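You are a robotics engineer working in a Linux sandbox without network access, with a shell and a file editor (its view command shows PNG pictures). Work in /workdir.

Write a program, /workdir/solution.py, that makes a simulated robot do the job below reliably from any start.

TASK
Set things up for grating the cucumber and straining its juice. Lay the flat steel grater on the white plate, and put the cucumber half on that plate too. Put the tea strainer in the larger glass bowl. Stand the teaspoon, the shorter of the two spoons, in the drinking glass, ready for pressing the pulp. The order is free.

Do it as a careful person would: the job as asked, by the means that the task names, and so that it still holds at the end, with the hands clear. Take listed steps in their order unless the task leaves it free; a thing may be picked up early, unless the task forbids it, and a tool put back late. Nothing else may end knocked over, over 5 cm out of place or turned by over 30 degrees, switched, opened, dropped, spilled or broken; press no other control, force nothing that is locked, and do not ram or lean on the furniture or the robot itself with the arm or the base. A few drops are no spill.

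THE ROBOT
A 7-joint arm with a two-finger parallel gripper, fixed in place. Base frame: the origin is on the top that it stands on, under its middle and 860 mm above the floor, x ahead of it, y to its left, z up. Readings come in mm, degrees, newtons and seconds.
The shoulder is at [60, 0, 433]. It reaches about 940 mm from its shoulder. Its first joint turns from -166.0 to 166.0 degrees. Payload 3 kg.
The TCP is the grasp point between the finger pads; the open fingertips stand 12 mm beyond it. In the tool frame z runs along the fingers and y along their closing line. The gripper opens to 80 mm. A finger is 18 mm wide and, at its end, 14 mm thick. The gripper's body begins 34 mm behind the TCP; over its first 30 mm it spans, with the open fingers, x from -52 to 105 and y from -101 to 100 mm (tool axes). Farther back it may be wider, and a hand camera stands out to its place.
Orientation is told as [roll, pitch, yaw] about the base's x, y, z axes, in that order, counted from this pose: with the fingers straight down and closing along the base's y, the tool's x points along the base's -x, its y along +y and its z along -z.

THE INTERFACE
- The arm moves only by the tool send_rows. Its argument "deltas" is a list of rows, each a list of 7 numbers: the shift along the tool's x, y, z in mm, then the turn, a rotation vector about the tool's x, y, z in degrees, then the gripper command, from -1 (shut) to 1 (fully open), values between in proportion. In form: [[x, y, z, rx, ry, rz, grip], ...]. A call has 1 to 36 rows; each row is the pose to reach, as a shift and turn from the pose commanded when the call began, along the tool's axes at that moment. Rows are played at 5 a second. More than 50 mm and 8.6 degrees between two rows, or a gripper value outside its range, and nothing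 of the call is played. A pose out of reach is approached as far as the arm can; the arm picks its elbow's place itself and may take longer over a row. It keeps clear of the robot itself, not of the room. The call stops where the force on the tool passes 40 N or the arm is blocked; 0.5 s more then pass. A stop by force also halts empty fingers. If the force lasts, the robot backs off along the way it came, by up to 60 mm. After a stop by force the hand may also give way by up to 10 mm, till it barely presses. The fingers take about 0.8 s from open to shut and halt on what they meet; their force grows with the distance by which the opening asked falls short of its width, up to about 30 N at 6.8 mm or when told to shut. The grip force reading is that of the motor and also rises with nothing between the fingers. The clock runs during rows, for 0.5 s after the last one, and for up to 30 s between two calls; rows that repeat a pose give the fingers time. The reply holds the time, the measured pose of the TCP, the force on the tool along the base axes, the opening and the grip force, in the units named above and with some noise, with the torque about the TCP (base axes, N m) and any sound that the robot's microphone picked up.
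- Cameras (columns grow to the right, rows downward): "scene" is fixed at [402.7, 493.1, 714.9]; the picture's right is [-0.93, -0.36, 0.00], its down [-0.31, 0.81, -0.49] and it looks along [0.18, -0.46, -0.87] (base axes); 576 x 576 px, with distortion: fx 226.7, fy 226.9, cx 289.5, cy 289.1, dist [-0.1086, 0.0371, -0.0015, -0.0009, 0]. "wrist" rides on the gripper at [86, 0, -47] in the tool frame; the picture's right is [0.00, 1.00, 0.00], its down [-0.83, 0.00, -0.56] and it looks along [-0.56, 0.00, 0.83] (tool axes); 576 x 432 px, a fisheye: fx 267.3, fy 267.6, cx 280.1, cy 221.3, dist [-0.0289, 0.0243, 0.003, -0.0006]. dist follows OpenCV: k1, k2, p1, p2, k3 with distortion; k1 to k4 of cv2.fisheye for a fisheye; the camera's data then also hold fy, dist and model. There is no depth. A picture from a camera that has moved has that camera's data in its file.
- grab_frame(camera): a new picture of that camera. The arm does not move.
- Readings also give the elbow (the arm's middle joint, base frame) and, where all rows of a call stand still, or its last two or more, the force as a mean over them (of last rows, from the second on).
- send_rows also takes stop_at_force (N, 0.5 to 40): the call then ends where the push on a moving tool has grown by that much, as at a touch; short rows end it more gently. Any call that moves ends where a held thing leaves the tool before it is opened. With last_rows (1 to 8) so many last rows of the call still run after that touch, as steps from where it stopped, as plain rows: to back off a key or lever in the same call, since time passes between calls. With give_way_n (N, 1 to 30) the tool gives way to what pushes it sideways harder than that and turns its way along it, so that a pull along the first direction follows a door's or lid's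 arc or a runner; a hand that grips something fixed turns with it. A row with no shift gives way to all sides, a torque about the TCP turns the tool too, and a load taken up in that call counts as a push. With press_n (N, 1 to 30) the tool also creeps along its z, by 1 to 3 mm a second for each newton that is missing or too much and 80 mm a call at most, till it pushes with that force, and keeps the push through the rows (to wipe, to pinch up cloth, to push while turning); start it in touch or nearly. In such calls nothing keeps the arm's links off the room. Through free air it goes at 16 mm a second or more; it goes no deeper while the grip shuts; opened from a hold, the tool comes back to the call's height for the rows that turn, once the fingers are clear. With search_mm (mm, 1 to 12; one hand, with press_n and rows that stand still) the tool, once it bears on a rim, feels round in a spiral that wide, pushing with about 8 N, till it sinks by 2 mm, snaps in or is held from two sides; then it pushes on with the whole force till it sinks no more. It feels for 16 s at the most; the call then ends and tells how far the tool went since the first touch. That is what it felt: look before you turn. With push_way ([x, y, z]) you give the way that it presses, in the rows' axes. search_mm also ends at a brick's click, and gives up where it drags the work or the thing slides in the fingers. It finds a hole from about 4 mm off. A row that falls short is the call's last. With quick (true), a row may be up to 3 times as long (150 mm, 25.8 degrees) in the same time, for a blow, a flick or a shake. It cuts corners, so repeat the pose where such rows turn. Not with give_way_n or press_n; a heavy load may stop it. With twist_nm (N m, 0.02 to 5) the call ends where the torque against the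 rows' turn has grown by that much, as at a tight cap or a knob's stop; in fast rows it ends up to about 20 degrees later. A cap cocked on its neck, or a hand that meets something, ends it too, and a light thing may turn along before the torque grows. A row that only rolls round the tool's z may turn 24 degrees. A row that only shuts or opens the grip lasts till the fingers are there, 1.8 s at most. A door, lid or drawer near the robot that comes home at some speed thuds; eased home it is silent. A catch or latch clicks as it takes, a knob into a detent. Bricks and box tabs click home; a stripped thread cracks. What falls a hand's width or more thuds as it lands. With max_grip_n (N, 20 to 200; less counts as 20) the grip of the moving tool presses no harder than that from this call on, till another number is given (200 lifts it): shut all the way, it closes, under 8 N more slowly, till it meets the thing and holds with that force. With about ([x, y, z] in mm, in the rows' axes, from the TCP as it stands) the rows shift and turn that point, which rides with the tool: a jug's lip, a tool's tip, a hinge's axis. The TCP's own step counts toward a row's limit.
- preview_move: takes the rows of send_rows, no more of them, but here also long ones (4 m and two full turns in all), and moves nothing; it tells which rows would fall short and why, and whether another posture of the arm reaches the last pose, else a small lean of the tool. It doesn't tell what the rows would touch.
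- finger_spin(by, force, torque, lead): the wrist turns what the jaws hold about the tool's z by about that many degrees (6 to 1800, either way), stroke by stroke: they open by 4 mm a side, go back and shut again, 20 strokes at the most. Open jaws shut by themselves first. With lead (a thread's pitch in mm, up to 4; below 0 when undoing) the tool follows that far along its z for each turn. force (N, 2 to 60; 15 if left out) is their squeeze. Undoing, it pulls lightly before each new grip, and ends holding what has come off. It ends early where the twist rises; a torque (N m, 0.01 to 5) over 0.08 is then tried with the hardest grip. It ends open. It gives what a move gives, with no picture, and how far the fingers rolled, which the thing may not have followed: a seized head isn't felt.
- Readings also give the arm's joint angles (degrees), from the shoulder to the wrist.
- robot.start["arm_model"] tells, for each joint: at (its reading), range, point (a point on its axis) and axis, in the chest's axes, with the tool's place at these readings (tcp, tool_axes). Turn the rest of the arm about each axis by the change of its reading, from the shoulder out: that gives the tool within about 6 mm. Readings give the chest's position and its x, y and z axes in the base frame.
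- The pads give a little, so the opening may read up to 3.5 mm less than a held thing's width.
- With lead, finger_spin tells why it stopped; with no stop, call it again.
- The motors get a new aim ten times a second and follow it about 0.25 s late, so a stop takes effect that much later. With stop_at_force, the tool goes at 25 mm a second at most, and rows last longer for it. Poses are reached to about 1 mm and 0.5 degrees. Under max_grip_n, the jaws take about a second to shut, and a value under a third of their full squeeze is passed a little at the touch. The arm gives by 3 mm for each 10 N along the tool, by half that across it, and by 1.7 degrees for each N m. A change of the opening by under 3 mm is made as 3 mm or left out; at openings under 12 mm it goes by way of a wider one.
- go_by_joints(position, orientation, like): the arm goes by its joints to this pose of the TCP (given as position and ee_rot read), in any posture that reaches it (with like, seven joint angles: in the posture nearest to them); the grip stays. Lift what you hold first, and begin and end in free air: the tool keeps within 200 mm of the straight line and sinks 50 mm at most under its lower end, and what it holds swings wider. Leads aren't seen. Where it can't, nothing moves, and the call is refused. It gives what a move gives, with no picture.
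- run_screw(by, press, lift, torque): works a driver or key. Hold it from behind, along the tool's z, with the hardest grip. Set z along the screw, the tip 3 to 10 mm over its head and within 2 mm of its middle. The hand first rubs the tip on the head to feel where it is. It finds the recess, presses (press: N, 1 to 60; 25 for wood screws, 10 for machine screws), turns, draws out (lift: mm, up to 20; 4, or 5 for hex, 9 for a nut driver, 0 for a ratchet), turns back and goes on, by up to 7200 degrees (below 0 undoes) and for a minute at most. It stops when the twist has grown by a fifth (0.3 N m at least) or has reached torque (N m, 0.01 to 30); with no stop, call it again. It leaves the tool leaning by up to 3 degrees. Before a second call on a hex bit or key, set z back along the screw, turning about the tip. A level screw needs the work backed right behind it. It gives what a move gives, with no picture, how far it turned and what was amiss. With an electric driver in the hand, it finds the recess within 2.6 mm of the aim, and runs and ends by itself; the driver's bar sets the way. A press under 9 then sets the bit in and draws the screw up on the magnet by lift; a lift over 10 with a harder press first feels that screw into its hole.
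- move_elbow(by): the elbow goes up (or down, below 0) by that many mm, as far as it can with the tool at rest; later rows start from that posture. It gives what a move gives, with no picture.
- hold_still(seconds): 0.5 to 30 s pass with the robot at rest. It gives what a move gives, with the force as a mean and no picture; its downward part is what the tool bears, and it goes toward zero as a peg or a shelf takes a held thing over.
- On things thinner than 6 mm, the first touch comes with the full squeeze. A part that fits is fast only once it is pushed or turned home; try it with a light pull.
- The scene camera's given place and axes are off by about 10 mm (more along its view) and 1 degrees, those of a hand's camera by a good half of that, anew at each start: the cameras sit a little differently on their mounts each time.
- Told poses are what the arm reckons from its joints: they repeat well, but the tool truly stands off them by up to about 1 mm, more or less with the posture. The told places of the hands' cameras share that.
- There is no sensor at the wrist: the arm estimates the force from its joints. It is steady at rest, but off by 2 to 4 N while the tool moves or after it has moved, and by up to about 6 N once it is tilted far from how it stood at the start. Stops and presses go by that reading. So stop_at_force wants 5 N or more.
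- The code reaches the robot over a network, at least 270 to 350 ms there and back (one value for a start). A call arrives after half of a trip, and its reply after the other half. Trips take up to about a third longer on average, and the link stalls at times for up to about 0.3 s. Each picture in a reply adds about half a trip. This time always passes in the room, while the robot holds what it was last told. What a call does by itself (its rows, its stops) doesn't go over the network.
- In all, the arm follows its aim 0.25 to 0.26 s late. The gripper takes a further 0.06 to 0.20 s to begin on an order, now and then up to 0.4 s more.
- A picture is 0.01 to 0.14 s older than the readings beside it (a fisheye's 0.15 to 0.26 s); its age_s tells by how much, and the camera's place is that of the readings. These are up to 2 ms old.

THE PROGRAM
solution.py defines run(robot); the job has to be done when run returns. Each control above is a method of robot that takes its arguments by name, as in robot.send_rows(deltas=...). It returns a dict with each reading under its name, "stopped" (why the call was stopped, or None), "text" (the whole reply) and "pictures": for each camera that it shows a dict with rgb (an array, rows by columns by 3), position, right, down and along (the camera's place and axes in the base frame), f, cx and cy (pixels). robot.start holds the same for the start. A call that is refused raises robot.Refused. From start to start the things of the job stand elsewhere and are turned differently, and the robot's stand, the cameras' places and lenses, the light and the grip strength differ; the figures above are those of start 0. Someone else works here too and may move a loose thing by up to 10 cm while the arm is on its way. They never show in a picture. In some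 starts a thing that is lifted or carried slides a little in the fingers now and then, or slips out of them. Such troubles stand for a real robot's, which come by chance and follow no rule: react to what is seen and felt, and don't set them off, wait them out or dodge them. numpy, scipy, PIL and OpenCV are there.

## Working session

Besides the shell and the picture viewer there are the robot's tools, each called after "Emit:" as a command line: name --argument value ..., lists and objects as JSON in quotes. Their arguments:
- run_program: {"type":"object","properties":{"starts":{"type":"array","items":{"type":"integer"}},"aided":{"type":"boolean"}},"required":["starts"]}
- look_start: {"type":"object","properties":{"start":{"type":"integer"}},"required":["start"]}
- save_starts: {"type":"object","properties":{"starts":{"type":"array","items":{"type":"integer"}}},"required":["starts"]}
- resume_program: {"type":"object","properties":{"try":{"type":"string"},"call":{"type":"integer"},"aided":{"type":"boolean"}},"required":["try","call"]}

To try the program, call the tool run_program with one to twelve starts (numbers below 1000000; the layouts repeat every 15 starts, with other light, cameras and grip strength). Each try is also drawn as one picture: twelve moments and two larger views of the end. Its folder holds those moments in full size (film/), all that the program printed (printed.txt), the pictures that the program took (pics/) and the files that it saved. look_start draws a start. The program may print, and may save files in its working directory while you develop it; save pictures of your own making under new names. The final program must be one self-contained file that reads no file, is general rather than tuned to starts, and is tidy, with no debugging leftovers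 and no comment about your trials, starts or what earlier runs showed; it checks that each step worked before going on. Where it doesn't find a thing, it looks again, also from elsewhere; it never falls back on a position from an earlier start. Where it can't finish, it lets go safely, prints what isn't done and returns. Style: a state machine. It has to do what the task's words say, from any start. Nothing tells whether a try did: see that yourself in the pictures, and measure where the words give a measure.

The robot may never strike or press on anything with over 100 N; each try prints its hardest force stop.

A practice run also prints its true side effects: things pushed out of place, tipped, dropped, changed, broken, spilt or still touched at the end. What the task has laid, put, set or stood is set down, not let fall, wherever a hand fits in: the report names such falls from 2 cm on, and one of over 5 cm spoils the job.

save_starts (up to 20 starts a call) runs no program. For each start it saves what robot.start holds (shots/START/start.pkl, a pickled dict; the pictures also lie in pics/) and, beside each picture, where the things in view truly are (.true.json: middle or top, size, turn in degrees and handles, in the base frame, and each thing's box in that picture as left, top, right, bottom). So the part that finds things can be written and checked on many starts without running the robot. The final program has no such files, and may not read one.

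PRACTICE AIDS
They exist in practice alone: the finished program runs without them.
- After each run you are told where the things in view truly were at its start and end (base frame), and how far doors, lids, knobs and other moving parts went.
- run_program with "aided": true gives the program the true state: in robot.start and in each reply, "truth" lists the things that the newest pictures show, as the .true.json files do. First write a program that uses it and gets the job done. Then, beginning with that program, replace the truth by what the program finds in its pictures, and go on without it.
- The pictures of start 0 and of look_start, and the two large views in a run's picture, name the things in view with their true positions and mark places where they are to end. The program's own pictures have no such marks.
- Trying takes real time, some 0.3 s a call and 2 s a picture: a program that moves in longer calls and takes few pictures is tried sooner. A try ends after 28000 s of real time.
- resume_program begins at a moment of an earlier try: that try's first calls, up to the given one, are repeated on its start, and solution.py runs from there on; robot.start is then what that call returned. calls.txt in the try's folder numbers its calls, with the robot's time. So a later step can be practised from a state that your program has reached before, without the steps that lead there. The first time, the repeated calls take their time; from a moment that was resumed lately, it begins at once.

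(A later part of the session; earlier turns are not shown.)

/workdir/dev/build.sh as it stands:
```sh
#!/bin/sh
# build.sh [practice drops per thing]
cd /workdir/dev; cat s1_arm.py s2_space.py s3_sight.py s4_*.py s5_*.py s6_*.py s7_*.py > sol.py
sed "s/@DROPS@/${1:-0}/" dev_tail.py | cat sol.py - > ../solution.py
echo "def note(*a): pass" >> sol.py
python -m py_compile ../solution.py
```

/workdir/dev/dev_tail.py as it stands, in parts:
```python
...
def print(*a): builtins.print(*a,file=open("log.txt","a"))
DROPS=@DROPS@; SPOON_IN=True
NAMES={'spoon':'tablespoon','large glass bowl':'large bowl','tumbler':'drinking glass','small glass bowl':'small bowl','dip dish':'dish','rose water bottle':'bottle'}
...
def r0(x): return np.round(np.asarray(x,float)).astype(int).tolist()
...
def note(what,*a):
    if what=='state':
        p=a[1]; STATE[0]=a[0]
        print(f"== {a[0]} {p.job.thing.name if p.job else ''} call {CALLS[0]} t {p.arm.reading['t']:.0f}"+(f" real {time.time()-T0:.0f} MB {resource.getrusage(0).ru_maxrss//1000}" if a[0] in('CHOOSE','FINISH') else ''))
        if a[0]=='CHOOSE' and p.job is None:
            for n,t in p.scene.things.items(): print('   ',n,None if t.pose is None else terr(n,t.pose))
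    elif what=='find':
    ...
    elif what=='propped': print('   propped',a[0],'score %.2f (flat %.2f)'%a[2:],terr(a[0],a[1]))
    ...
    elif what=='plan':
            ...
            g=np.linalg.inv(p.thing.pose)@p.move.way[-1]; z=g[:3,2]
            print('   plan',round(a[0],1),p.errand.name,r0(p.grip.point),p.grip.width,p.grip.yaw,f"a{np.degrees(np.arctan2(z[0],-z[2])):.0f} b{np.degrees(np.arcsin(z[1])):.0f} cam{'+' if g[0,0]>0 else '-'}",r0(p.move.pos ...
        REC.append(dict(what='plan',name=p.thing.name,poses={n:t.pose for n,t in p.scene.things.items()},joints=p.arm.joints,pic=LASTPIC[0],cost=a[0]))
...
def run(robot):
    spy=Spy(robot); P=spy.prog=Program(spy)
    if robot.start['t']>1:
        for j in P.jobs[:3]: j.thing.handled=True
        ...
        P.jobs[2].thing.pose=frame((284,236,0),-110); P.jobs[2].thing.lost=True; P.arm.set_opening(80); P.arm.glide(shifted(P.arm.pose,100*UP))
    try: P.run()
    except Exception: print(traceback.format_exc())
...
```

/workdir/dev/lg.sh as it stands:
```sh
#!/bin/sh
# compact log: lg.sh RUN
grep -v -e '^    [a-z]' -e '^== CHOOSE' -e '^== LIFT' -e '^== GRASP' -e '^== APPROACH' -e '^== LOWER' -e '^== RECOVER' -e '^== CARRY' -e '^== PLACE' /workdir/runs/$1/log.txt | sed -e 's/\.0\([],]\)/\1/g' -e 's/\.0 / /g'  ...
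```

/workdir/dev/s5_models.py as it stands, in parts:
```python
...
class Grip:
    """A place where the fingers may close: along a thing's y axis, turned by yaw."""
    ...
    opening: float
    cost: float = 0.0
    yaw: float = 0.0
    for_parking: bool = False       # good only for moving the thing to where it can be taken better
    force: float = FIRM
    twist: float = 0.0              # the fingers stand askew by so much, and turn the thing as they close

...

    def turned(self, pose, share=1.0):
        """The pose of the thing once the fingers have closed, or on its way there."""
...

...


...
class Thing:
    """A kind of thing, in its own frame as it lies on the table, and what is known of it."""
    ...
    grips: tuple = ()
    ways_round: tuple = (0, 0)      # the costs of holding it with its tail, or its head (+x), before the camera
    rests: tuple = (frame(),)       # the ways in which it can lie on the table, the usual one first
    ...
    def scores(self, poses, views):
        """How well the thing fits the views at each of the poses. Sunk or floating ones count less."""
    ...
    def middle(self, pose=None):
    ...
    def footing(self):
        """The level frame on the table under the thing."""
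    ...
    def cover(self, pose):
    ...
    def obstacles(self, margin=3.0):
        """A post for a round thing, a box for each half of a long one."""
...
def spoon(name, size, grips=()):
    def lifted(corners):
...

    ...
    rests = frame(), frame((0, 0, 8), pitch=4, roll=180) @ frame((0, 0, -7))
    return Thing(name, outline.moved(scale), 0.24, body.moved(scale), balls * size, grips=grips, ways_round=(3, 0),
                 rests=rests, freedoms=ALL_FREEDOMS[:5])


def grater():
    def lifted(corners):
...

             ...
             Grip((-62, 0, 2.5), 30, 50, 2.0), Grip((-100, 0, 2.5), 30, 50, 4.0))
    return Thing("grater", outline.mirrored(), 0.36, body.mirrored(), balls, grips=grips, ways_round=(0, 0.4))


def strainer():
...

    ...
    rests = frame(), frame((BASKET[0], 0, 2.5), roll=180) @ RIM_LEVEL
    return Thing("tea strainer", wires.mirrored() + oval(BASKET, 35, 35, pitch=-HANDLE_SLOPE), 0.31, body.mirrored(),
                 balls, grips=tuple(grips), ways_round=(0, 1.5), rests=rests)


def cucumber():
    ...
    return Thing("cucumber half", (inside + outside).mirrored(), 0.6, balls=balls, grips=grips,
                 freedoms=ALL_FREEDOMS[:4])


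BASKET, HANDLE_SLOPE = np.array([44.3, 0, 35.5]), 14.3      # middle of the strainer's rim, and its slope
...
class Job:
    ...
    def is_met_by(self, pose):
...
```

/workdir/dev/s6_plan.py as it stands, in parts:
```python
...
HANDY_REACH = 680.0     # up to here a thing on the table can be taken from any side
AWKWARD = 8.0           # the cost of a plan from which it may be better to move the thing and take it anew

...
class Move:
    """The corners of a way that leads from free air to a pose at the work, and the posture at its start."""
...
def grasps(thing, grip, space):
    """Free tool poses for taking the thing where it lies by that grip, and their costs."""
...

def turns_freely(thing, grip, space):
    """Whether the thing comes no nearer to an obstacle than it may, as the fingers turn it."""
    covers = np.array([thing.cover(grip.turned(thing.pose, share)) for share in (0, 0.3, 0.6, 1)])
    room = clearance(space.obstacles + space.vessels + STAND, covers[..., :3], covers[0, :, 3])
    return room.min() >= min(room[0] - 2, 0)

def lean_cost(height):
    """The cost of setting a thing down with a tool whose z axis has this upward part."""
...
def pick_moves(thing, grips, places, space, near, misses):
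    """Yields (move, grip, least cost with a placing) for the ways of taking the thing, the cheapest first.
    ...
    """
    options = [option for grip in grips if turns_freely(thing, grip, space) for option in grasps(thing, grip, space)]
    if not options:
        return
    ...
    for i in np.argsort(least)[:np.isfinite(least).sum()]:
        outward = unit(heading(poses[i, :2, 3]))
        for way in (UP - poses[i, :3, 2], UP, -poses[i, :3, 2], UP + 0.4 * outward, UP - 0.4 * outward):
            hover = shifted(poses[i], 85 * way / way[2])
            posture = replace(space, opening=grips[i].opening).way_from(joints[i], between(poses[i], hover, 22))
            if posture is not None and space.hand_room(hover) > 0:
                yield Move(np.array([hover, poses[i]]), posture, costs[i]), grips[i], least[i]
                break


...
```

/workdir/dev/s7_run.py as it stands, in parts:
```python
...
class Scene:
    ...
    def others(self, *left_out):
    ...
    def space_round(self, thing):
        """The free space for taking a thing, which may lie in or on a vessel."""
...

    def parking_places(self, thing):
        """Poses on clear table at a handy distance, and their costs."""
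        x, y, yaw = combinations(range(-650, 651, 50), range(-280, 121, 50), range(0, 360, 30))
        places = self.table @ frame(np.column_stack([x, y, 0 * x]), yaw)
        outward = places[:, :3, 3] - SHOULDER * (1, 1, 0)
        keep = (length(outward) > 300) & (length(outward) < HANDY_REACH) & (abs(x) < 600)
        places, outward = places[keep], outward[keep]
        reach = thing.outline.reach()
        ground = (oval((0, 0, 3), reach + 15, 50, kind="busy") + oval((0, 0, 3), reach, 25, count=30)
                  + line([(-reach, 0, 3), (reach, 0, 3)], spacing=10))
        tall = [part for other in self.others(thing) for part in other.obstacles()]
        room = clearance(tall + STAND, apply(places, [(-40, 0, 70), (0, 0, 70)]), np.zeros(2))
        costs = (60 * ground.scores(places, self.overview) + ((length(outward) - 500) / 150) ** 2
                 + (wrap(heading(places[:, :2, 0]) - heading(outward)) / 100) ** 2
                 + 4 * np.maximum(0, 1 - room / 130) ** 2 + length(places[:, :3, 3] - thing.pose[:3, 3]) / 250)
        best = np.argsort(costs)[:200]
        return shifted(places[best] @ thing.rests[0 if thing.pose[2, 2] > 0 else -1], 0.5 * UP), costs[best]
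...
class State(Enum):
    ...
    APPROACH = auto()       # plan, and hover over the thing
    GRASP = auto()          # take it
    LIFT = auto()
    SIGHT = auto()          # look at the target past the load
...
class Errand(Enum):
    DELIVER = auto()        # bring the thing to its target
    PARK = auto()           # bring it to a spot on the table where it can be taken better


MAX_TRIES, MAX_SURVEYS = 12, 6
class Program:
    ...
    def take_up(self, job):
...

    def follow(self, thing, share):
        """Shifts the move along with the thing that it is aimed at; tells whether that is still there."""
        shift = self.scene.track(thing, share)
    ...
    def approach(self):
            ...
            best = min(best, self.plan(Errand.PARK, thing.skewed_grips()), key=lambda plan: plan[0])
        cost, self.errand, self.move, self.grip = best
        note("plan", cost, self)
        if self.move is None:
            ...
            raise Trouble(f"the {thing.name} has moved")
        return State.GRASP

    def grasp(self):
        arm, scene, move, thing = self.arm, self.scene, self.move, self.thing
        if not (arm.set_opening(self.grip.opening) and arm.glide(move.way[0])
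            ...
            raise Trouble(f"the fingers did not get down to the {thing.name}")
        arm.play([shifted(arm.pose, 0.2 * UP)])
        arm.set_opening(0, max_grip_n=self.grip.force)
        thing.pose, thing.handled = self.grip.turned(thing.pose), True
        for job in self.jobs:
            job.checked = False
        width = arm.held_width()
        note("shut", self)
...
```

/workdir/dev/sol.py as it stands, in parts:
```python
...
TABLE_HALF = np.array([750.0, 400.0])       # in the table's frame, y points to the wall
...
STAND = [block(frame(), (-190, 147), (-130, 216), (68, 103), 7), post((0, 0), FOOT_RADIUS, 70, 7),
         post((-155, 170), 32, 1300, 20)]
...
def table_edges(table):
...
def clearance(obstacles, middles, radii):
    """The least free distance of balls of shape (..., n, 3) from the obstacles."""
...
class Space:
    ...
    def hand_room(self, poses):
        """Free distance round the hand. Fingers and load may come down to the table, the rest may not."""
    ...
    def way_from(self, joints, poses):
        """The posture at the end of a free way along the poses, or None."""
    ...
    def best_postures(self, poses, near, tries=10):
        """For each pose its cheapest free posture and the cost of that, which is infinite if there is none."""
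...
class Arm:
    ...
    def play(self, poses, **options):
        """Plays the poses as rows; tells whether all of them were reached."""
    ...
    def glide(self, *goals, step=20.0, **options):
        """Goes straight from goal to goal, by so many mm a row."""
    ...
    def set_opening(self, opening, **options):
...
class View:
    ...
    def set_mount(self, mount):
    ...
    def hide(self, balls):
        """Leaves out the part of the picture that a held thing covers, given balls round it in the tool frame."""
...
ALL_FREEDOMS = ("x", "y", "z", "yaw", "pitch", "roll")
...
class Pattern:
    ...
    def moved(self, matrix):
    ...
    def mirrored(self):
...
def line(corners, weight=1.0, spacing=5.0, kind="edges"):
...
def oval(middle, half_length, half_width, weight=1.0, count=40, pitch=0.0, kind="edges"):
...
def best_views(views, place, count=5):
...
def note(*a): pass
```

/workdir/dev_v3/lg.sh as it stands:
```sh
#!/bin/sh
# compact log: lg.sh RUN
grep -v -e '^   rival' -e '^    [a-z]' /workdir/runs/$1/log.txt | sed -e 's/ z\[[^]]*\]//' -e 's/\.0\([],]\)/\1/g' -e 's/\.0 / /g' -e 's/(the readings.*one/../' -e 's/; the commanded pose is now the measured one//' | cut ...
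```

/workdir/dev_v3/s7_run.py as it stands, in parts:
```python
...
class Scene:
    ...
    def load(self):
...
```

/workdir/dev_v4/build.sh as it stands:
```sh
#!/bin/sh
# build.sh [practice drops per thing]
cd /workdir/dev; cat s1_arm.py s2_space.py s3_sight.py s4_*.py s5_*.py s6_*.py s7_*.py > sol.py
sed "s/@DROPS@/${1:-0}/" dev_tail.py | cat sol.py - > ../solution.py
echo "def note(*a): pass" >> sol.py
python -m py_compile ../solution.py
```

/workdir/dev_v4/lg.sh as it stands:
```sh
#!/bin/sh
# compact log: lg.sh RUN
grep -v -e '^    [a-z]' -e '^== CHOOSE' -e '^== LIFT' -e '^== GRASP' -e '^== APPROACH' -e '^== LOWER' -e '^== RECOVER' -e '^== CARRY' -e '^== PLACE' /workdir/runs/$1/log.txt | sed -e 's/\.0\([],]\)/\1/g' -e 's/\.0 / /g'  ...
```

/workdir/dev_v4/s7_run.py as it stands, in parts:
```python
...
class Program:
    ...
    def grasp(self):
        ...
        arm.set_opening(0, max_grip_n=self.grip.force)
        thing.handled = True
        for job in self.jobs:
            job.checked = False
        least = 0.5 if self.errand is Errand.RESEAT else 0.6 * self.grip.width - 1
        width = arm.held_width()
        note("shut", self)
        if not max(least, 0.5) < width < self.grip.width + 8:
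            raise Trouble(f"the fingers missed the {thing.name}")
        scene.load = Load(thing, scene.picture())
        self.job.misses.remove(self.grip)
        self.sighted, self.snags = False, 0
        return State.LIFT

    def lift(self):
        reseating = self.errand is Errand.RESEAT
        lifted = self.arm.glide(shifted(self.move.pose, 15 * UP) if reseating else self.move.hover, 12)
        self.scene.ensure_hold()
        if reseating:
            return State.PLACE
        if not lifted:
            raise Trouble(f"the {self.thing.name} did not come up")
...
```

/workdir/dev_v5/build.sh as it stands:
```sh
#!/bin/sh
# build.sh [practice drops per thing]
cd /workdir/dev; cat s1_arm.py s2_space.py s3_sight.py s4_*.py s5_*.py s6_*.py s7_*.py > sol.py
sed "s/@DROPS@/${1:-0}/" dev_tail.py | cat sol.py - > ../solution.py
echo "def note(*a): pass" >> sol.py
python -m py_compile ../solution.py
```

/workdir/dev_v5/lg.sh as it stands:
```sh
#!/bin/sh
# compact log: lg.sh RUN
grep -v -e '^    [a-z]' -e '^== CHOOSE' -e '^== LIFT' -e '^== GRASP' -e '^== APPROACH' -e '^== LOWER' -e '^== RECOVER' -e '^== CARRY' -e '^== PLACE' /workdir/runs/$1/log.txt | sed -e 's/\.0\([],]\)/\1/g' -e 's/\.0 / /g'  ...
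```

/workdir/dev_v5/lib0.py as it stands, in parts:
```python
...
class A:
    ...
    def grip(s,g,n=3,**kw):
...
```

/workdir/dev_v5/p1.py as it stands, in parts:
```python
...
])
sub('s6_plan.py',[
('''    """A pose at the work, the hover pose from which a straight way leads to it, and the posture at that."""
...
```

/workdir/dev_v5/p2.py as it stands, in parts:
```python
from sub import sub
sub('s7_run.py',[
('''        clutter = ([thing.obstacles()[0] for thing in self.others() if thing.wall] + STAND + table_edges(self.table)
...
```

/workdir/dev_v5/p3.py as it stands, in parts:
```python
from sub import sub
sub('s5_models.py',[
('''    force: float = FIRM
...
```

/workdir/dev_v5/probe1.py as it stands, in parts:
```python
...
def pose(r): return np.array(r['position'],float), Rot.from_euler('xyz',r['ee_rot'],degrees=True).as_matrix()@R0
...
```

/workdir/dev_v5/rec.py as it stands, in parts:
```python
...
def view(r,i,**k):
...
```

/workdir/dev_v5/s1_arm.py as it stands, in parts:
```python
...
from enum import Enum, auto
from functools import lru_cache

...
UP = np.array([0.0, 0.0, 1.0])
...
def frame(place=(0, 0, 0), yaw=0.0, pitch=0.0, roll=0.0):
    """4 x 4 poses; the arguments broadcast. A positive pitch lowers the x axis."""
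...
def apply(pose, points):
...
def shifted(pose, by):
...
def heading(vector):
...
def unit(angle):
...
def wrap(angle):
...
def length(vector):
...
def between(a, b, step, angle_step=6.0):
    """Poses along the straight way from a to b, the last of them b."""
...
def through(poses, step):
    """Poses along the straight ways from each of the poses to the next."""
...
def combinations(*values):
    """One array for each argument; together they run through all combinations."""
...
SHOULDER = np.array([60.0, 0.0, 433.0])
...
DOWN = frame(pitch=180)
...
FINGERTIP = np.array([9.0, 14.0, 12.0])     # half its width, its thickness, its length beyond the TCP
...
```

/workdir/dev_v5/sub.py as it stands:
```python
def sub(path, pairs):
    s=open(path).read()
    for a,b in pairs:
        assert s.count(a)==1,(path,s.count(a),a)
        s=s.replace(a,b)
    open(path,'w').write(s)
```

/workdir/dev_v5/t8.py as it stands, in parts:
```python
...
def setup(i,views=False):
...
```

```bash
cd /workdir/dev && python - <<'E'
from sub import sub
sub('s5_models.py',[
('''    ways_round: tuple = (0, 0) ''','''    pressable: np.ndarray = None    # points of its top by which it can be dragged
    ways_round: tuple = (0, 0) '''),
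('''    return Thing(name, outline.moved(scale), 0.24, body.moved(scale), balls * size, grips=grips, ways_round=(3, 0),
                 rests=rests, freedoms=ALL_FREEDOMS[:5])
''','''    pressable = np.array(lifted([(x, 0) for x in (-55, -35, -15, 5, 25, 45)]))
    return Thing(name, outline.moved(scale), 0.24, body.moved(scale), balls * size, grips=grips, pressable=pressable,
                 ways_round=(3, 0), rests=rests, freedoms=ALL_FREEDOMS[:5])
'''),
('''    return Thing("grater", outline.mirrored(), 0.36, body.mirrored(), balls, grips=grips, ways_round=(0, 0.4))
''','''    pressable = np.array(lifted([(x, y) for x in (20, 60, 95, 108, 117) for y in (-24, 0, 24)]
                                + [(x, 0) for x in (-20, -70, -100, -112, -119)]))
    return Thing("grater", outline.mirrored(), 0.36, body.mirrored(), balls, grips=grips, pressable=pressable,
                 ways_round=(0, 0.4))
'''),
('''    return Thing("tea strainer", wires.mirrored() + oval(BASKET, 35, 35, pitch=-HANDLE_SLOPE), 0.31, body.mirrored(),
                 balls, grips=tuple(grips), ways_round=(0, 1.5), rests=rests)
''','''    pressable = np.array(lifted([(x, 0) for x in (-85, -60, -35, -10)]))
    return Thing("tea strainer", wires.mirrored() + oval(BASKET, 35, 35, pitch=-HANDLE_SLOPE), 0.31, body.mirrored(),
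                 balls, grips=tuple(grips), pressable=pressable, ways_round=(0, 1.5), rests=rests)
'''),
('''                 freedoms=ALL_FREEDOMS[:4])
''','''                 pressable=np.array([(0, 0, 37), (20, 0, 38)]), freedoms=ALL_FREEDOMS[:4])
''')])
sub('s6_plan.py',[
('''AWKWARD = 8.0 ''','''DRAG_PRESS, DRAG_LENGTH = 10.0, 75.0
AWKWARD = 8.0 '''),
('''    cost: float

    def near_end''','''    cost: float
    drag: np.ndarray = None     # the shift by which a thing is dragged from the way's end

    def near_end'''),
('''def turns_freely(thing, grip, space):
    """Whether the thing comes no nearer to an obstacle than it may, as the fingers turn it."""
    covers = np.array([thing.cover(grip.turned(thing.pose, share)) for share in (0, 0.3, 0.6, 1)])
''','''def moves_freely(thing, pose_at, space):
    """Whether the thing comes no nearer to an obstacle than it may, on a way given by its pose at each share."""
    covers = np.array([thing.cover(pose_at(share)) for share in (0, 0.3, 0.6, 1)])
'''),
('''    options = [option for grip in grips if turns_freely(thing, grip, space) for option in grasps(thing, grip, space)]
''','''    grips = [grip for grip in grips if moves_freely(thing, partial(grip.turned, thing.pose), space)]
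    options = [option for grip in grips for option in grasps(thing, grip, space)]
'''),
('''        outward = unit(heading(poses[i, :2, 3]))
        for way in (UP - poses[i, :3, 2], UP, -poses[i, :3, 2], UP + 0.4 * outward, UP - 0.4 * outward):
            hover = shifted(poses[i], 85 * way / way[2])
            posture = replace(space, opening=grips[i].opening).way_from(joints[i], between(poses[i], hover, 22))
            if posture is not None and space.hand_room(hover) > 0:
                yield Move(np.array([hover, poses[i]]), posture, costs[i]), grips[i], least[i]
                break
''','''        move = from_above(poses[i], joints[i], grips[i].opening, space, costs[i])
        if move is not None:
            yield move, grips[i], least[i]


def drag_move(thing, shifts, shift_costs, space, near):
    """The cheapest way to press the shut fingertips on the thing and drag it by one of the shifts, or None."""
    free = [moves_freely(thing, lambda share: shifted(thing.pose, share * shift), space) for shift in shifts]
    shifts, shift_costs, shut = shifts[free], shift_costs[free], replace(space, opening=0)
    spot, yaw, tilt = combinations(range(len(thing.pressable)), range(0, 360, 15), (-35, -20, 0, 20, 35))
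    points = apply(thing.pose, thing.pressable[spot.astype(int)])
    edges = np.column_stack([np.sign(tilt) * FINGERTIP[0], 0 * tilt, 0 * tilt + FINGERTIP[2]])
    poses = frame(points, yaw, -tilt) @ DOWN @ frame(-edges)
    room = shut.hand_room(poses)
    if not len(shifts) or room.max() <= 0:
        return None
    levers = points - thing.middle()
    costs = ((tilt / 45) ** 2 + length(levers) / 25 + np.maximum(0, 1 - room / 12) ** 2)[room > 0]
    poses, levers = poses[room > 0], levers[room > 0]
    joints, strain = shut.best_postures(poses, near, tries=5)
    costs = (costs + strain)[:, None] + shift_costs - levers @ shifts.T / (60 * DRAG_LENGTH)
    for i, k in zip(*np.unravel_index(np.argsort(costs, None)[:min(np.isfinite(costs).sum(), 200)], costs.shape)):
        end = shifted(poses[i], shifts[k])
        if shut.way_from(joints[i], through([poses[i], end, shifted(end, 60 * UP)], 15)) is not None:
            move = from_above(poses[i], joints[i], 0, space, costs[i, k])
            if move is not None:
                return replace(move, drag=shifts[k])
    return None
'''),
('''def lean_cost(height):''','''def from_above(pose, joints, opening, space, cost):
    """A move down to the pose, which is reached in that posture and with that opening; or None."""
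    outward = unit(heading(pose[:2, 3]))
    for way in (UP - pose[:3, 2], UP, -pose[:3, 2], UP + 0.4 * outward, UP - 0.4 * outward):
        hover = shifted(pose, 85 * way / way[2])
        posture = replace(space, opening=opening).way_from(joints, between(pose, hover, 22))
        if posture is not None and space.hand_room(hover) > 0:
            return Move(np.array([hover, pose]), posture, cost)
    return None


def lean_cost(height):''')])
sub('s1_arm.py',[("from functools import lru_cache","from functools import lru_cache, partial")])
sub('s7_run.py',[
('''    def parking_places(self, thing):
        """Poses on clear table at a handy distance, and their costs."""
''','''    def unhandiness(self, thing, places):
        """For level poses of the thing on the table: grows with what lies there and near, and with the reach."""
        reach, outward = thing.outline.reach(), places[:, :3, 3] - SHOULDER * (1, 1, 0)
        ground = (oval((0, 0, 3), reach + 15, 50, kind="busy") + oval((0, 0, 3), reach, 25, count=30)
                  + line([(-reach, 0, 3), (reach, 0, 3)], spacing=10))
        tall = [part for other in self.others(thing) for part in other.obstacles()] + STAND + self.space().zones
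        room = clearance(tall, apply(places, [(-40, 0, 70), (0, 0, 70)]), np.zeros(2))
        return (60 * ground.scores(places, self.overview) + ((length(outward) - 500) / 150) ** 2
                + (wrap(heading(places[:, :2, 0]) - heading(outward)) / 100) ** 2
                + 4 * np.maximum(0, 1 - room / 130) ** 2)

    def parking_places(self, thing):
        """Poses on clear table at a handy distance, and their costs."""
'''),
('''        outward = places[:, :3, 3] - SHOULDER * (1, 1, 0)
        keep = (length(outward) > 300) & (length(outward) < HANDY_REACH) & (abs(x) < 600)
        places, outward = places[keep], outward[keep]
        reach = thing.outline.reach()
        ground = (oval((0, 0, 3), reach + 15, 50, kind="busy") + oval((0, 0, 3), reach, 25, count=30)
                  + line([(-reach, 0, 3), (reach, 0, 3)], spacing=10))
        tall = [part for other in self.others(thing) for part in other.obstacles()]
        room = clearance(tall + STAND, apply(places, [(-40, 0, 70), (0, 0, 70)]), np.zeros(2))
        costs = (60 * ground.scores(places, self.overview) + ((length(outward) - 500) / 150) ** 2
                 + (wrap(heading(places[:, :2, 0]) - heading(outward)) / 100) ** 2
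                 + 4 * np.maximum(0, 1 - room / 130) ** 2 + length(places[:, :3, 3] - thing.pose[:3, 3]) / 250)
''','''        outward = length(places[:, :2, 3] - SHOULDER[:2])
        places = places[(outward > 300) & (outward < HANDY_REACH)]
        costs = self.unhandiness(thing, places) + length(places[:, :3, 3] - thing.pose[:3, 3]) / 250
'''),
("x, y, yaw = combinations(range(-650, 651, 50),","x, y, yaw = combinations(range(-550, 551, 50),"),
('''    GRASP = auto()          # take it
''','''    DESCEND = auto()        # bring the fingers down to it
    DRAG = auto()           # pull a thing that can't be taken to where it can
    GRASP = auto()
'''),
('''    PARK = auto()           # bring it to a spot on the table where it can be taken better
''','''    PARK = auto()           # bring it to a spot on the table where it can be taken better
    DRAG = auto()           # only drag it a little way over the table
'''),
('''    def follow(self, thing, share):
''','''    def plan_drag(self):
        scene, thing = self.scene, self.thing
        shifts = DRAG_LENGTH * unit(np.arange(0, 360, 20))
        costs = scene.unhandiness(thing, frame(shifts) @ thing.footing())
        space = scene.space_round(thing)
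        space.obstacles += table_edges(scene.table)
        return np.inf, Errand.DRAG, drag_move(thing, shifts, costs, space, self.arm.joints), Grip((0, 0, 0), 0, 0)

    def follow(self, thing, share):
'''),
('''        cost, self.errand, self.move, self.grip = best
''','''        if best[2] is None and not job.is_met_by(thing.pose):
            best = self.plan_drag()
        cost, self.errand, self.move, self.grip = best
'''),
('''        return State.GRASP

    def grasp(self):
''','''        return State.DESCEND

    def descend(self):
'''),
('''        arm.play([shifted(arm.pose, 0.2 * UP)])
        arm.set_opening(0, max_grip_n=self.grip.force)
        thing.pose, thing.handled = self.grip.turned(thing.pose), True
        for job in self.jobs:
            job.checked = False
''','''        thing.handled = True
        for job in self.jobs:
            job.checked = False
        return State.DRAG if self.errand is Errand.DRAG else State.GRASP

    def drag(self):
        arm, start = self.arm, self.arm.pose
        rows = [start] * 8 + list(between(start, shifted(start, self.move.drag), 6))
        arm.play(rows, press_n=DRAG_PRESS, push_way=(-UP @ start[:3, :3]).tolist())
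        note("down", self)
        self.thing.pose = shifted(self.thing.pose, (arm.pose - start)[:3, 3] * (1, 1, 0))
        arm.glide(shifted(arm.pose, 60 * UP))
        return State.CHOOSE

    def grasp(self):
        arm, scene, thing = self.arm, self.scene, self.thing
        arm.play([shifted(arm.pose, 0.2 * UP)])
        arm.set_opening(0, max_grip_n=self.grip.force)
        thing.pose = self.grip.turned(thing.pose)
''')])
E
./build.sh; cat > t39.py <<'E'
from t8 import *
import glob
cases=[c for f in sorted(glob.glob('/tmp/moved*.pkl')) for c in pickle.load(open(f,'rb'))]
last=None
for I,n,poses in cases[:len(cases)//2] if sys.argv[1]=='0' else cases[len(cases)//2:]:
    if I!=last: P=setup(I,True); S=P.scene; last=I
    for k,p in poses.items(): S.things[k].pose=p
    P.take_up([j for j in P.jobs if j.thing.name==n][0]); th=P.thing; t0=time.time(); out=''
    near=length(th.cover(th.pose)[:,:2]-(60,0)).min()
    for k in range(3):
        m=P.plan_drag()[2]
        if m is None: out+=' NONE'; break
        T=m.way[-1]; out+=f" [x{apply(np.linalg.inv(th.pose),T[None,:3,3])[0,0]:.0f} t{np.degrees(np.arccos(-T[2,2])):.0f} d{wrap(heading(m.drag)-heading(th.pose[:2,3]-(60,0))):.0f}]"
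        th.pose=shifted(th.pose,m.drag)
        if next(pick_moves(th,th.grips,(frame()[None],np.zeros(1)),S.space_round(th),P.arm.joints,[]),None): out+=' ok'; break
    print(I,n[:6],round(near),out,round(time.time()-t0),flush=True)
E
(timeout 570 python t39.py 0 > /tmp/a 2>&1 & timeout 570 python t39.py 1 > /tmp/b 2>&1; wait); cat /tmp/a /tmp/b | tr '\n' '|'
```

```text
0 teaspo 834  NONE 0|0 teaspo 730  [x5 t0 d71] ok 0|0 teaspo 835  NONE 0|1 teaspo 784  [x4 t20 d118] ok 0|5 grater 848  NONE 0|5 grater 822  [x108 t35 d169] ok 1|5 grater 825  NONE 0|5 grater 810  [x115 t20 d94] ok 0|5 grater 847  NONE 0|5 grater 823  [x117 t35 d151] ok 1|5 grater 819  [x117 t35 d95] ok 0|5 grater 842  NONE 0|5 grater 821  NONE 0|5 grater 825  [x108 t35 d152] NONE 1|5 grater 810  NONE 0|7 teaspo 835  [x25 t35 d99] [x5 t35 d-86] [x25 t35 d99] 1|7 teaspo 845  NONE 0|7 teaspo 838  NONE 0|8 grater 841  NONE 0|8 grater 845  NONE 0|8 grater 825  NONE 0|8 grater 858  NONE 0|8 grater 824  NONE 0|8 teaspo 803  [x41 t20 d142] ok 0|8 teaspo 789  [x41 t20 d142] ok 0|9 teaspo 715  [x5 t35 d147] [x5 t20 d163] ok 1|10 tea st 175  NONE 0|10 tea st 202  NONE 0|10 tea st 172  NONE 0|10 tea st 175  NONE 0|10 tea st 191  [x-10 t35 d-14] ok 1|10 tea st 197  [x-10 t35 d-4] ok 1|10 teaspo 400  [x41 t20 d127] ok 0|10 teaspo 398  [x41 t20 d127] ok 0|12 teaspo 855  NONE 0|12 teaspo 856  NONE 0|12 teaspo 870  NONE 0|12 teaspo 870  NONE 0|12 teaspo 819  [x5 t35 d-160] ok 0|12 teaspo 839  [x45 t35 d163] ok 0|12 teaspo 824  [x5 t35 d-83] [x5 t35 d162] ok 1|12 teaspo 864  NONE 0|14 grater 826  [x117 t35 d123] ok 0|14 grater 829  NONE 0|14 grater 822  NONE 0|14 grater 839  NONE 0|14 grater 846  NONE 0|14 grater 818  [x117 t35 d140] ok 0|14 grater 819  NONE 0|14 grater 833  NONE 0|14 cucumb 502  [x-0 t0 d175] ok 0|14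 cucumb 517  [x0 t0 d175] ok 0|14 teaspo 847  NONE 0|14 teaspo 704  [x5 t0 d77] ok 0|14 teaspo 837  [x45 t35 d103] [x25 t35 d-82] [x45 t35 d103] 1|
```

```bash
cd /workdir/dev && python - <<'E'
from sub import sub
sub('s7_run.py',[
('''        space = scene.space_round(thing)
        space.obstacles += table_edges(scene.table)
        return np.inf, Errand.DRAG, drag_move(thing, shifts, costs, space, self.arm.joints), Grip((0, 0, 0), 0, 0)
''','''        move = drag_move(thing, shifts, costs, scene.space_round(thing), self.arm.joints)
        return np.inf, Errand.DRAG, move, Grip((0, 0, 0), 0, 0)
'''),
('''                + 4 * np.maximum(0, 1 - room / 130) ** 2)
''','''                + 4 * np.maximum(0, 1 - room / 130) ** 2 + 20 * np.maximum(0, 1 - inside / 80) ** 2)
'''),
('''        return (60 * ground.scores''','''        inside = (TABLE_HALF - abs((np.linalg.inv(self.table) @ places)[:, :2, 3])).min(-1)
        return (60 * ground.scores''')])
E
./build.sh; (timeout 570 python t39.py 0 > /tmp/a 2>&1 & timeout 570 python t39.py 1 > /tmp/b 2>&1; wait); cat /tmp/a /tmp/b | tr '\n' '|'
```

```text
0 teaspo 834  [x5 t35 d102] [x5 t35 d-84] [x5 t35 d102] 1|0 teaspo 730  [x5 t0 d71] ok 0|0 teaspo 835  [x5 t35 d101] [x5 t35 d-84] [x5 t35 d101] 1|1 teaspo 784  [x4 t20 d118] ok 0|5 grater 848  NONE 0|5 grater 822  [x108 t35 d169] ok 1|5 grater 825  [x117 t35 d-126] ok 1|5 grater 810  [x113 t20 d-146] ok 0|5 grater 847  NONE 0|5 grater 823  [x117 t35 d151] ok 1|5 grater 819  [x108 t35 d95] ok 0|5 grater 842  [x117 t35 d-125] ok 0|5 grater 821  [x113 t20 d-145] [x117 t35 d18] [x117 t35 d-164] 2|5 grater 825  [x108 t35 d152] NONE 1|5 grater 810  [x113 t20 d-146] ok 1|7 teaspo 835  [x5 t35 d-101] [x5 t35 d84] [x5 t35 d-101] 1|7 teaspo 845  NONE 0|7 teaspo 838  [x-55 t35 d100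] [x-35 t35 d-105] [x-15 t35 d80] 1|8 grater 841  NONE 0|8 grater 845  NONE 0|8 grater 825  [x-112 t35 d-99] [x-100 t35 d86] [x-112 t35 d-99] 1|8 grater 858  NONE 0|8 grater 824  [x-100 t35 d-99] [x-100 t35 d86] [x-100 t35 d-99] 2|8 teaspo 803  [x41 t20 d142] ok 0|8 teaspo 789  [x41 t20 d142] ok 0|9 teaspo 715  [x5 t35 d147] [x5 t20 d163] ok 1|10 tea st 175  NONE 0|10 tea st 202  [x-10 t35 d16] ok 1|10 tea st 172  NONE 0|10 tea st 175  NONE 0|10 tea st 191  [x-10 t35 d46] ok 1|10 tea st 197  [x-10 t35 d76] ok 1|10 teaspo 400  [x41 t20 d127] ok 0|10 teaspo 398  [x41 t20 d127] ok 0|12 teaspo 855  NONE 0|12 teaspo 856  NONE 0|12 teaspo 870  NONE 0|12 teaspo 870  NONE 0|12 teaspo 819  [x45 t35 d-80] [x45 t35 d-135] ok 1|12 teaspo 839  [x45 t35 d-97] [x45 t35 d88] [x45 t35 d-97] 1|12 teaspo 824  [x5 t35 d-83] [x5 t35 d-98] [x5 t35 d88] 1|12 teaspo 864  NONE 0|14 grater 826  [x117 t35 d123] ok 1|14 grater 829  [x117 t35 d122] ok 0|14 grater 822  [x117 t35 d103] [x113 t20 d159] ok 1|14 grater 839  [x117 t35 d104] [x117 t35 d160] ok 1|14 grater 846  NONE 0|14 grater 818  [x117 t35 d140] ok 0|14 grater 819  [x108 t35 d103] ok 0|14 grater 833  [x117 t35 d85] NONE 1|14 cucumb 502  [x-0 t0 d175] ok 0|14 cucumb 517  [x0 t0 d175] ok 0|14 teaspo 847  NONE 0|14 teaspo 704  [x5 t0 d77] ok 0|14 teaspo 837  [x45 t35 d103] [x25 t35 d-82] [x45 t35 d103] 1|
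```

```bash
cd /workdir/dev && python - <<'E'
from sub import sub
sub('s7_run.py',[
('''        costs = scene.unhandiness(thing, frame(shifts) @ thing.footing())
''','''        scene.view.hide(thing.cover(np.linalg.inv(scene.view.tool) @ thing.pose) + (0, 0, 0, 8))
        costs = scene.unhandiness(thing, frame(shifts) @ thing.footing(), [scene.view], 25)
'''),
("    def unhandiness(self, thing, places):","    def unhandiness(self, thing, places, views, caution):"),
('''grows with what lies there and near, and with the reach."""''','''grows with the reach and with what lies near.

        What the views show lying there is weighted by the caution.
        """'''),
("60 * ground.scores(places, self.overview)","caution * ground.scores(places, views)"),
("self.unhandiness(thing, places) + length","self.unhandiness(thing, places, self.overview, 60) + length")])
sub('t39.py',[("    for k in range(3):\n","    for k in range(3):\n        S.view=best_views(S.overview,th.pose[:3,3])[0]; S.view.set_mount(S.mount); S.view.hide(th.cover(np.linalg.inv(S.view.tool)@P0[n])+(0,0,0,8))\n"),("last=I\n","last=I; P0={k:t.pose for k,t in S.things.items()}\n")])
E
./build.sh; (timeout 570 python t39.py 0 > /tmp/a 2>&1 & timeout 570 python t39.py 1 > /tmp/b 2>&1; wait); cat /tmp/a /tmp/b | tr '\n' '|'
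```

```text
0 teaspo 834  [x5 t35 d162] ok 0|0 teaspo 730  [x3 t20 d-69] ok 0|0 teaspo 835  [x25 t35 d-179] ok 0|1 teaspo 784  [x3 t20 d178] ok 0|5 grater 848  NONE 0|5 grater 822  [x108 t35 d-111] [x104 t20 d134] ok 1|5 grater 825  [x108 t35 d134] ok 1|5 grater 810  [x113 t20 d-166] ok 1|5 grater 847  NONE 0|5 grater 823  [x108 t35 d-129] ok 1|5 grater 819  [x108 t35 d135] ok 1|5 grater 842  [x117 t35 d135] ok 0|5 grater 821  [x113 t20 d-165] ok 1|5 grater 825  [x108 t35 d152] [x91 t20 d-170] ok 1|5 grater 810  [x113 t20 d-146] ok 1|7 teaspo 835  [x5 t35 d179] ok 0|7 teaspo 845  NONE 0|7 teaspo 838  [x-55 t35 d-180] ok 0|8 grater 841  NONE 0|8 grater 845  NONE 0|8 grater 825  [x-112 t35 d-179] ok 0|8 grater 858  NONE 0|8 grater 824  [x-100 t35 d-159] ok 0|8 teaspo 803  [x41 t20 d162] ok 0|8 teaspo 789  [x41 t20 d-178] ok 0|9 teaspo 715  [x5 t35 d-173] ok 0|10 tea st 175  NONE 0|10 tea st 202  [x-10 t35 d-24] ok 0|10 tea st 172  NONE 0|10 tea st 175  NONE 0|10 tea st 191  [x-10 t35 d6] ok 0|10 tea st 197  [x-10 t35 d-4] ok 1|10 teaspo 400  [x41 t20 d167] ok 0|10 teaspo 398  [x5 t35 d-113] ok 0|12 teaspo 855  NONE 0|12 teaspo 856  NONE 0|12 teaspo 870  NONE 0|12 teaspo 870  NONE 0|12 teaspo 819  [x5 t35 d-120] ok 0|12 teaspo 839  [x45 t35 d-157] ok 0|12 teaspo 824  [x5 t35 d-103] [x5 t20 d-157] ok 0|12 teaspo 864  NONE 0|14 grater 826  [x117 t35 d163] ok 0|14 grater 829  [x117 t35 d-178] ok 0|14 grater 822  [x108 t35 d163] ok 0|14 grater 839  [x117 t35 d164] ok 0|14 grater 846  NONE 0|14 grater 818  [x108 t35 d180] ok 0|14 grater 819  [x108 t35 d163] ok 0|14 grater 833  [x117 t35 d145] ok 0|14 cucumb 502  [x-0 t0 d-105] ok 0|14 cucumb 517  [x0 t0 d-145] ok 0|14 teaspo 847  NONE 0|14 teaspo 704  [x5 t0 d77] ok 0|14 teaspo 837  [x45 t35 d143] ok 0|
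```

```bash
cd /workdir/dev && grep -n -A4 'truth: grater \[875' ../runs/013_start38/log.txt | cut -c1-140; python - <<'E'
s=open('dev_tail.py').read()
a=s.index("    if robot.start['t']>1:"); b=s.index("    try: P.run()")
s=s[:a]+"""    if robot.start['t']>1: P.arm.set_opening(80); P.arm.glide(shifted(P.arm.pose,100*UP))
    if FORCE_DRAG:
        plan=P.plan; P.plan=lambda errand,grips: (np.inf,errand,None,None) if P.job.tries<2 and (FORCE_DRAG==1 or P.job is not P.jobs[0]) else plan(errand,grips)
"""+s[b:]
s=s.replace("SPOON_IN=True","SPOON_IN=False; FORCE_DRAG=2")
s=s.replace("r0(p.move.posture))","r0(p.move.posture),'' if p.move.drag is None else (r0(g[:3,3]),r0(p.move.drag)))")
open('dev_tail.py','w').write(s)
E
./build.sh; sed -n 40,60p ../runs/013_start38/calls.txt | cut -c1-120
```

```text
23:   (truth: grater [875, -39, 2] -> [967, -22, 2] tilt 0 tcp [819, -123, 96] )
24-   track grater score 0.00 seen 0.76 rival 0.00 at 93 [876, -40, 2] y53 t0 true [967, -22, 2] y50 t0 err 93.1 pic 21
25-GRASP: the grater has moved
26-== RECOVER grater call 55 t 115
27-== CHOOSE grater call 57 t 119 real 118 MB 269
40 90.7 s send_rows
41 93.4 s go_by_joints
42 93.7 s grab_frame
43 96.8 s go_by_joints
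44 97.1 s grab_frame
45 100.4 s go_by_joints
46 100.7 s grab_frame
47 103.0 s go_by_joints
48 103.4 s grab_frame
49 106.9 s go_by_joints
50 108.5 s go_by_joints
51 108.8 s grab_frame
52 111.3 s send_rows
53 112.4 s send_rows
54 115.1 s send_rows
55 115.5 s grab_frame
56 117.7 s send_rows
57 119.1 s send_rows
58 120.9 s send_rows
59 123.5 s go_by_joints
60 123.8 s grab_frame
```

Emit:
resume_program --try "013_start38" --call 57 --aided true

```text
start 38: the program ran to its end; ended at 865 s after 330 calls; force stops 0; side effects: grater was let fall 3 cm into its place; picture: runs/020_start38/film.png
truly, at the start (base frame, mm): grater middle [875.0, -39.0, 2.0], turned -35.0 degrees; plate middle [557.0, 322.0, 11.0], turned -151.0 degrees; cucumber half middle [655.0, -117.0, 19.0], turned 119.0 degrees; tea strainer middle [231.0, -54.0, 24.0], turned -167.0 degrees; large glass bowl middle [272.0, 482.0, 35.0], turned -152.0 degrees; teaspoon middle [851.0, 197.0, 7.0], turned 176.0 degrees; tumbler middle [820.0, 437.0, 46.0], turned 33.0 degrees
truly, at the end (base frame, mm): grater middle [578.0, 284.0, 18.0], turned 59.0 degrees; plate middle [557.0, 322.0, 11.0], turned -151.0 degrees; cucumber half middle [567.0, 380.0, 25.0], turned 110.0 degrees; tea strainer middle [292.0, 518.0, 57.0], turned -120.0 degrees; large glass bowl middle [272.0, 482.0, 35.0], turned -152.0 degrees; teaspoon middle [812.0, 447.0, 67.0], turned -45.0 degrees; tumbler middle [820.0, 437.0, 46.0], turned 33.0 degrees; lid middle [537.0, 550.0, 144.0], turned 8.0 degrees; rose water bottle middle [537.0, 550.0, 74.0], turned 8.0 degrees; face cloth middle [16.0, 452.0, 3.0], its own corners [[-105.0, 315.0, 4.0], [144.0, 328.0, 3.0], [133.0, 580.0,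 4.0], [-116.0, 567.0, 4.0]], 100% lying open; small glass bowl middle [337.0, 190.0, 24.0], turned 0.0 degrees; lid middle [657.0, 555.0, 86.0], turned -6.0 degrees; gram flour jar middle [657.0, 555.0, 45.0], turned -6.0 degrees; oats jar middle [205.0, 568.0, 617.0], turned 58.0 degrees; green clay jar middle [282.0, 591.0, 617.0], turned -15.0 degrees; coffee jar middle [392.0, 544.0, 617.0], turned 27.0 degrees
truly, parts that move: kettle switch turns from 0 (shut) to 14 (open) degrees: 0 at the start, 0 to 0 on the way, 0 at the end; kettle lid turns from 0 (shut) to 82 (open) degrees: -0 at the start, -0 to -0 on the way, -0 at the end; kitchen scale tare button slides from 0 (shut) to 2 (open) mm: -0 at the start, -0 to -0 on the way, -0 at the end
```

```bash
cd /workdir/dev; ./lg.sh 020_start38 | grep -v -e propped -e route -e placed -e 'find plate' -e 'find large' -e 'find drink' -e hold -e track| head -90
```

```text
== ORIENT  call 2 t 123
 table [595,235,0] 0 1.47
== SURVEY  call 9 t 136
== LOCATE grater call 35 t 178
 find grater score 0.69 [967,-22,2] y51 t0 true [967,-22,2] y50 t0 err 0.3 pic 18 views 2
 plan inf DRAG [0,0,0] 0 0 a16 b-31 cam+ [-5,68,-5,74,-14,3,-157] ([-119,0,17],[-75,0,0])
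== DESCEND grater call 48 t 223
 down off [0.2,0.2,0.6] F [3,0.3,-0.7] w 0 gf 32.7
== DRAG grater call 54 t 236
 (truth: grater [967,-23,2] -> [896,-26,2] tilt 0 tcp [889,-113,18] )
 down off [-71.3,0.1,-1.4] F [6.1,-1,9.1] w 0 gf 32.4
== LOCATE grater call 56 t 243
 find grater score 0.73 [893,-27,2] y47 t0 true [892,-27,2] y46 t0 err 1.2 pic 25 views 3
 plan 6.4 DELIVER [-100,0,2] 30 0 a15 b0 cam- [-13,63,5,72,14,38,-68] 
== DESCEND grater call 69 t 282
 !! send_rows call 75 stopped in row 7: force changed by as much as was aske [825,-101,14] w 49.9
 down off [0.3,-0.3,2.1] F [0.3,-0.1,0] w 49.9 gf 0.1
 shut off [0.4,0.1,2.2] F [0.2,0.4,-0.3] w 28.8 gf 42.2
 placing 1.5 DELIVER [579,281,18] y150 t4  tool tilt 31 way [[631,84,147],[631,84,70],[670,229,70],[670,229,43]] shows True
The grater has slid in the fingers.
 placing 1.6 DELIVER [579,281,18] y150 t4  tool tilt 33 way [[622,89,146],[622,89,73],[661,234,73],[661,234,46]] shows True
 down off [0.5,0.2,-0.1] F [-0.4,-1.7,-1] w 28.8 gf 41.9
 (truth: grater [576,283,63] -> [578,284,18] tilt 5 tcp [662,234,46] )
== CHECK grater call 91 t 322
== LOCATE cucumber half call 97 t 332
 find cucumber half score 0.90 [657,-119,19] y115 t0 true [655,-117,19] y119 t3 err 2.7 pic 38 views 2
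 plan inf DRAG [0,0,0] 0 0 a0 b-0 cam- [-12,36,2,115,-2,29,-53] ([20,0,50],[-57,48,0])
== DESCEND cucumber half call 108 t 350
 !! send_rows call 114 stopped in row 7: force changed by as much as was aske [650,-100,53] w 0.0
 down off [0.9,-0.3,3] F [0.1,-1,1.4] w 0 gf 30.7
== DRAG cucumber half call 114 t 362
 (truth: cucumber half [656,-118,20] -> [604,-74,21] tilt 1 tcp [650,-100,53] )
 down off [-55.6,47.6,2.1] F [3.6,-2,8] w 0 gf 30.6
== LOCATE cucumber half call 116 t 369
 find cucumber half score 0.90 [605,-77,19] y123 t0 true [604,-74,19] y121 t3 err 3 pic 45 views 3
 plan 1.3 DELIVER [8,0,21] 38 0 a0 b0 cam- [-7,35,0,125,0,20,-131] 
== DESCEND cucumber half call 129 t 394
 down off [0.7,0.2,0.6] F [0,-0.6,0.3] w 66 gf 0.0
 shut off [0.7,0.2,0.6] F [0.3,-0.5,-0.2] w 38.1 gf 18.7
 placing 1.1 DELIVER [565,377,26] y110 t0  tool tilt 0 way [[399,340,65],[399,340,56],[563,384,56],[563,384,29]] shows True
 down off [0.4,0.7,1.5] F [-1.1,0.6,3.3] w 38.1 gf 18.6
== CHECK cucumber half call 149 t 432
== LOCATE tea strainer call 154 t 439
 find tea strainer score 0.53 [231,-54,24] y-167 t0 true [231,-54,24] y-167 t0 err 0.3 pic 57 views 2
 plan inf DRAG [0,0,0] 0 0 a27 b-23 cam+ [-16,14,-4,163,11,38,0] ([-10,0,37],[70,-26,0])
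== DESCEND tea strainer call 169 t 462
 !! send_rows call 175 stopped in row 7: force changed by as much as was aske [240,-53,39] w 0.0
 down off [0.6,-0.8,2.6] F [-0.5,-1.2,3] w 0 gf 0.4
== DRAG tea strainer call 175 t 477
 (truth: tea strainer [231,-55,24] -> [248,-56,24] tilt 3 tcp [240,-53,39] )
 down off [70.4,-25.6,-13.2] F [0.1,-0.5,0.2] w 0 gf 0.1
== LOCATE tea strainer call 177 t 484
 find tea strainer score 0.55 [248,-55,24] y-167 t0 true [248,-56,24] y-168 t3 err 1.2 pic 64 views 3
 find tea strainer score 0.62 [249,-55,24] y-168 t0 true [248,-56,24] y-168 t3 err 1 pic 67 views 3
 plan 2.7 DELIVER [-10,0,22] 17 0 a15 b0 cam- [-32,15,9,169,-53,14,-162] 
== DESCEND tea strainer call 200 t 566
 down off [-0.3,-0.1,0.2] F [0,-1.1,0.7] w 36.3 gf 0.0
 shut off [-0.3,-0,0.2] F [-0.3,-1.2,1.6] w 17.1 gf 41.9
 !! send_rows call 210 stopped in row 6: the held thing left the tool [272,-50,82] w 0.0
LIFT: the tea strainer has slipped out
== LOCATE tea strainer call 213 t 589
 find tea strainer score 0.59 [280,-49,24] y-168 t0 true [280,-49,24] y-169 t3 err 0.5 pic 75 views 3
 plan 1.8 DELIVER [-10,0,22] 17 0 a15 b0 cam- [4,15,-13,170,-12,10,-189] 
== DESCEND tea strainer call 230 t 644
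 down off [0.5,0.4,0.2] F [-0.8,-0.7,1.4] w 36.3 gf 0.0
 shut off [0.4,0.4,0.2] F [-0.6,-0.7,1.4] w 17.1 gf 41.7
 placing 0.8 DELIVER [293,517,57] y-120 t33  tool tilt 18 way [[298,326,153],[298,326,134],[298,526,134],[298,526,61]] shows True
 down off [0.1,-0.3,0.9] F [1.5,-1.3,2.2] w 17.1 gf 41.8
== CHECK tea strainer call 250 t 685
== LOCATE teaspoon call 255 t 692
 find teaspoon score 0.53 [852,197,7] y176 t0 true [851,197,7] y176 t0 err 0.8 pic 86 views 2
 plan inf DRAG [0,0,0] 0 0 a-17 b-11 cam+ [11,65,3,70,7,26,-24] ([1,-2,26],[-70,-26,0])
== DESCEND teaspoon call 268 t 714
 down off [0,0.1,0.8] F [1.7,0.1,1.3] w 0 gf 32.1
== DRAG teaspoon call 274 t 727
 (truth: teaspoon [851,197,7] -> [783,173,7] tilt 2 tcp [850,199,27] )
 down off [-67,-24.5,0.3] F [4.3,1.2,9.9] w 0 gf 32.3
== LOCATE teaspoon call 276 t 733
 find teaspoon score 0.54 [779,172,7] y175 t0 true [779,172,7] y175 t0 err 0.3 pic 93 views 3
 plan 12.4 DELIVER [-38,0,4] 7 0 a0 b-4 cam- [14,70,-3,57,9,53,-168] 
== DESCEND teaspoon call 290 t 787
 !! send_rows call 296 stopped in row 6: force changed by as much as was aske [818,169,14] w 24.2
 down off [0.3,0.1,2.7] F [-0.6,-1.5,0.4] w 24.2 gf 0.7
 shut off [0.3,0.1,2.7] F [0,-1.3,-0.2] w 7.1 gf 41.8
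 placing 5.8 DELIVER [807,447,79] y-30 t90  tool tilt 89 way [[819,350,212],[819,350,207],[794,447,207],[794,447,116]] shows True
 refused 2 [12,70,0,56,5,53,-167] [0,71,12,61,55,51,-95] [817,165,96] [824,206,112]
 down off [-0.4,0.3,-0.5] F [5.6,-1.4,-2.3] w 7.1 gf 41.6
 (truth: teaspoon [804,449,80] -> [812,447,67] tilt 54 tcp [791,448,115] )
== CHECK teaspoon call 311 t 830
== REVIEW teaspoon call 318 t 844
```

```bash
cd /workdir/dev && ./lg.sh 020_start38 | sed -n '/plan 6.4/,/CHECK grater/p'; python rec.py 020_start38 27 28 29 30 31 32
```

```text
 plan 6.4 DELIVER [-100,0,2] 30 0 a15 b0 cam- [-13,63,5,72,14,38,-68] 
 track grater score 0.59 seen 0.73 rival 0.60 at 2 [893,-28,2] y47 t0 true [892,-27,2] y46 t0 err 1.8 pic 26
== DESCEND grater call 69 t 282
 track grater score 0.53 seen 0.73 rival 0.53 at 2 [895,-27,2] y47 t0 true [892,-27,2] y46 t0 err 3.2 pic 27
 !! send_rows call 75 stopped in row 7: force changed by as much as was aske [825,-101,14] w 49.9
 down off [0.3,-0.3,2.1] F [0.3,-0.1,0] w 49.9 gf 0.1
 shut off [0.4,0.1,2.2] F [0.2,0.4,-0.3] w 28.8 gf 42.2
 hold w 28.8 n 31 present 0.21 best 0.61 [0,7,20] SLID [881,-41,45] y46 t20 true [885,-35,85] y46 t0 err 6.9 pic 29
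 placing 1.5 DELIVER [579,281,18] y150 t4  tool tilt 31 way [[631,84,147],[631,84,70],[670,229,70],[670,229,43]] shows True
 route shrink 0 [[754,-87,133],[631,84,147]]
 hold w 28.8 n 31 present 0.13 best 0.40 [10,4,22] SLID [550,131,116] y150 t6 true [545,134,161] y150 t15 err 6 pic 30
The grater has slid in the fingers.
 placing 1.6 DELIVER [579,281,18] y150 t4  tool tilt 33 way [[622,89,146],[622,89,73],[661,234,73],[661,234,46]] shows True
 route shrink 0 [[622,89,146]]
 hold w 28.8 n 31 present 0.44 best 0.47 [10,7,26]  [541,136,118] y150 t4 true [537,138,164] y150 t18 err 4.5 pic 31
 track plate score 0.51 seen 0.92 rival 0.51 at 0 [553,323,0] true [557,322,11] err 3.8 pic 31
 track plate score 0.36 seen 0.92 rival 0.36 at 2 [552,325,0] true [557,322,11] err 5.3 pic 32
 down off [0.5,0.2,-0.1] F [-0.4,-1.7,-1] w 28.8 gf 41.9
 (truth: grater [576,283,63] -> [578,284,18] tilt 5 tcp [662,234,46] )
== CHECK grater call 91 t 322
```

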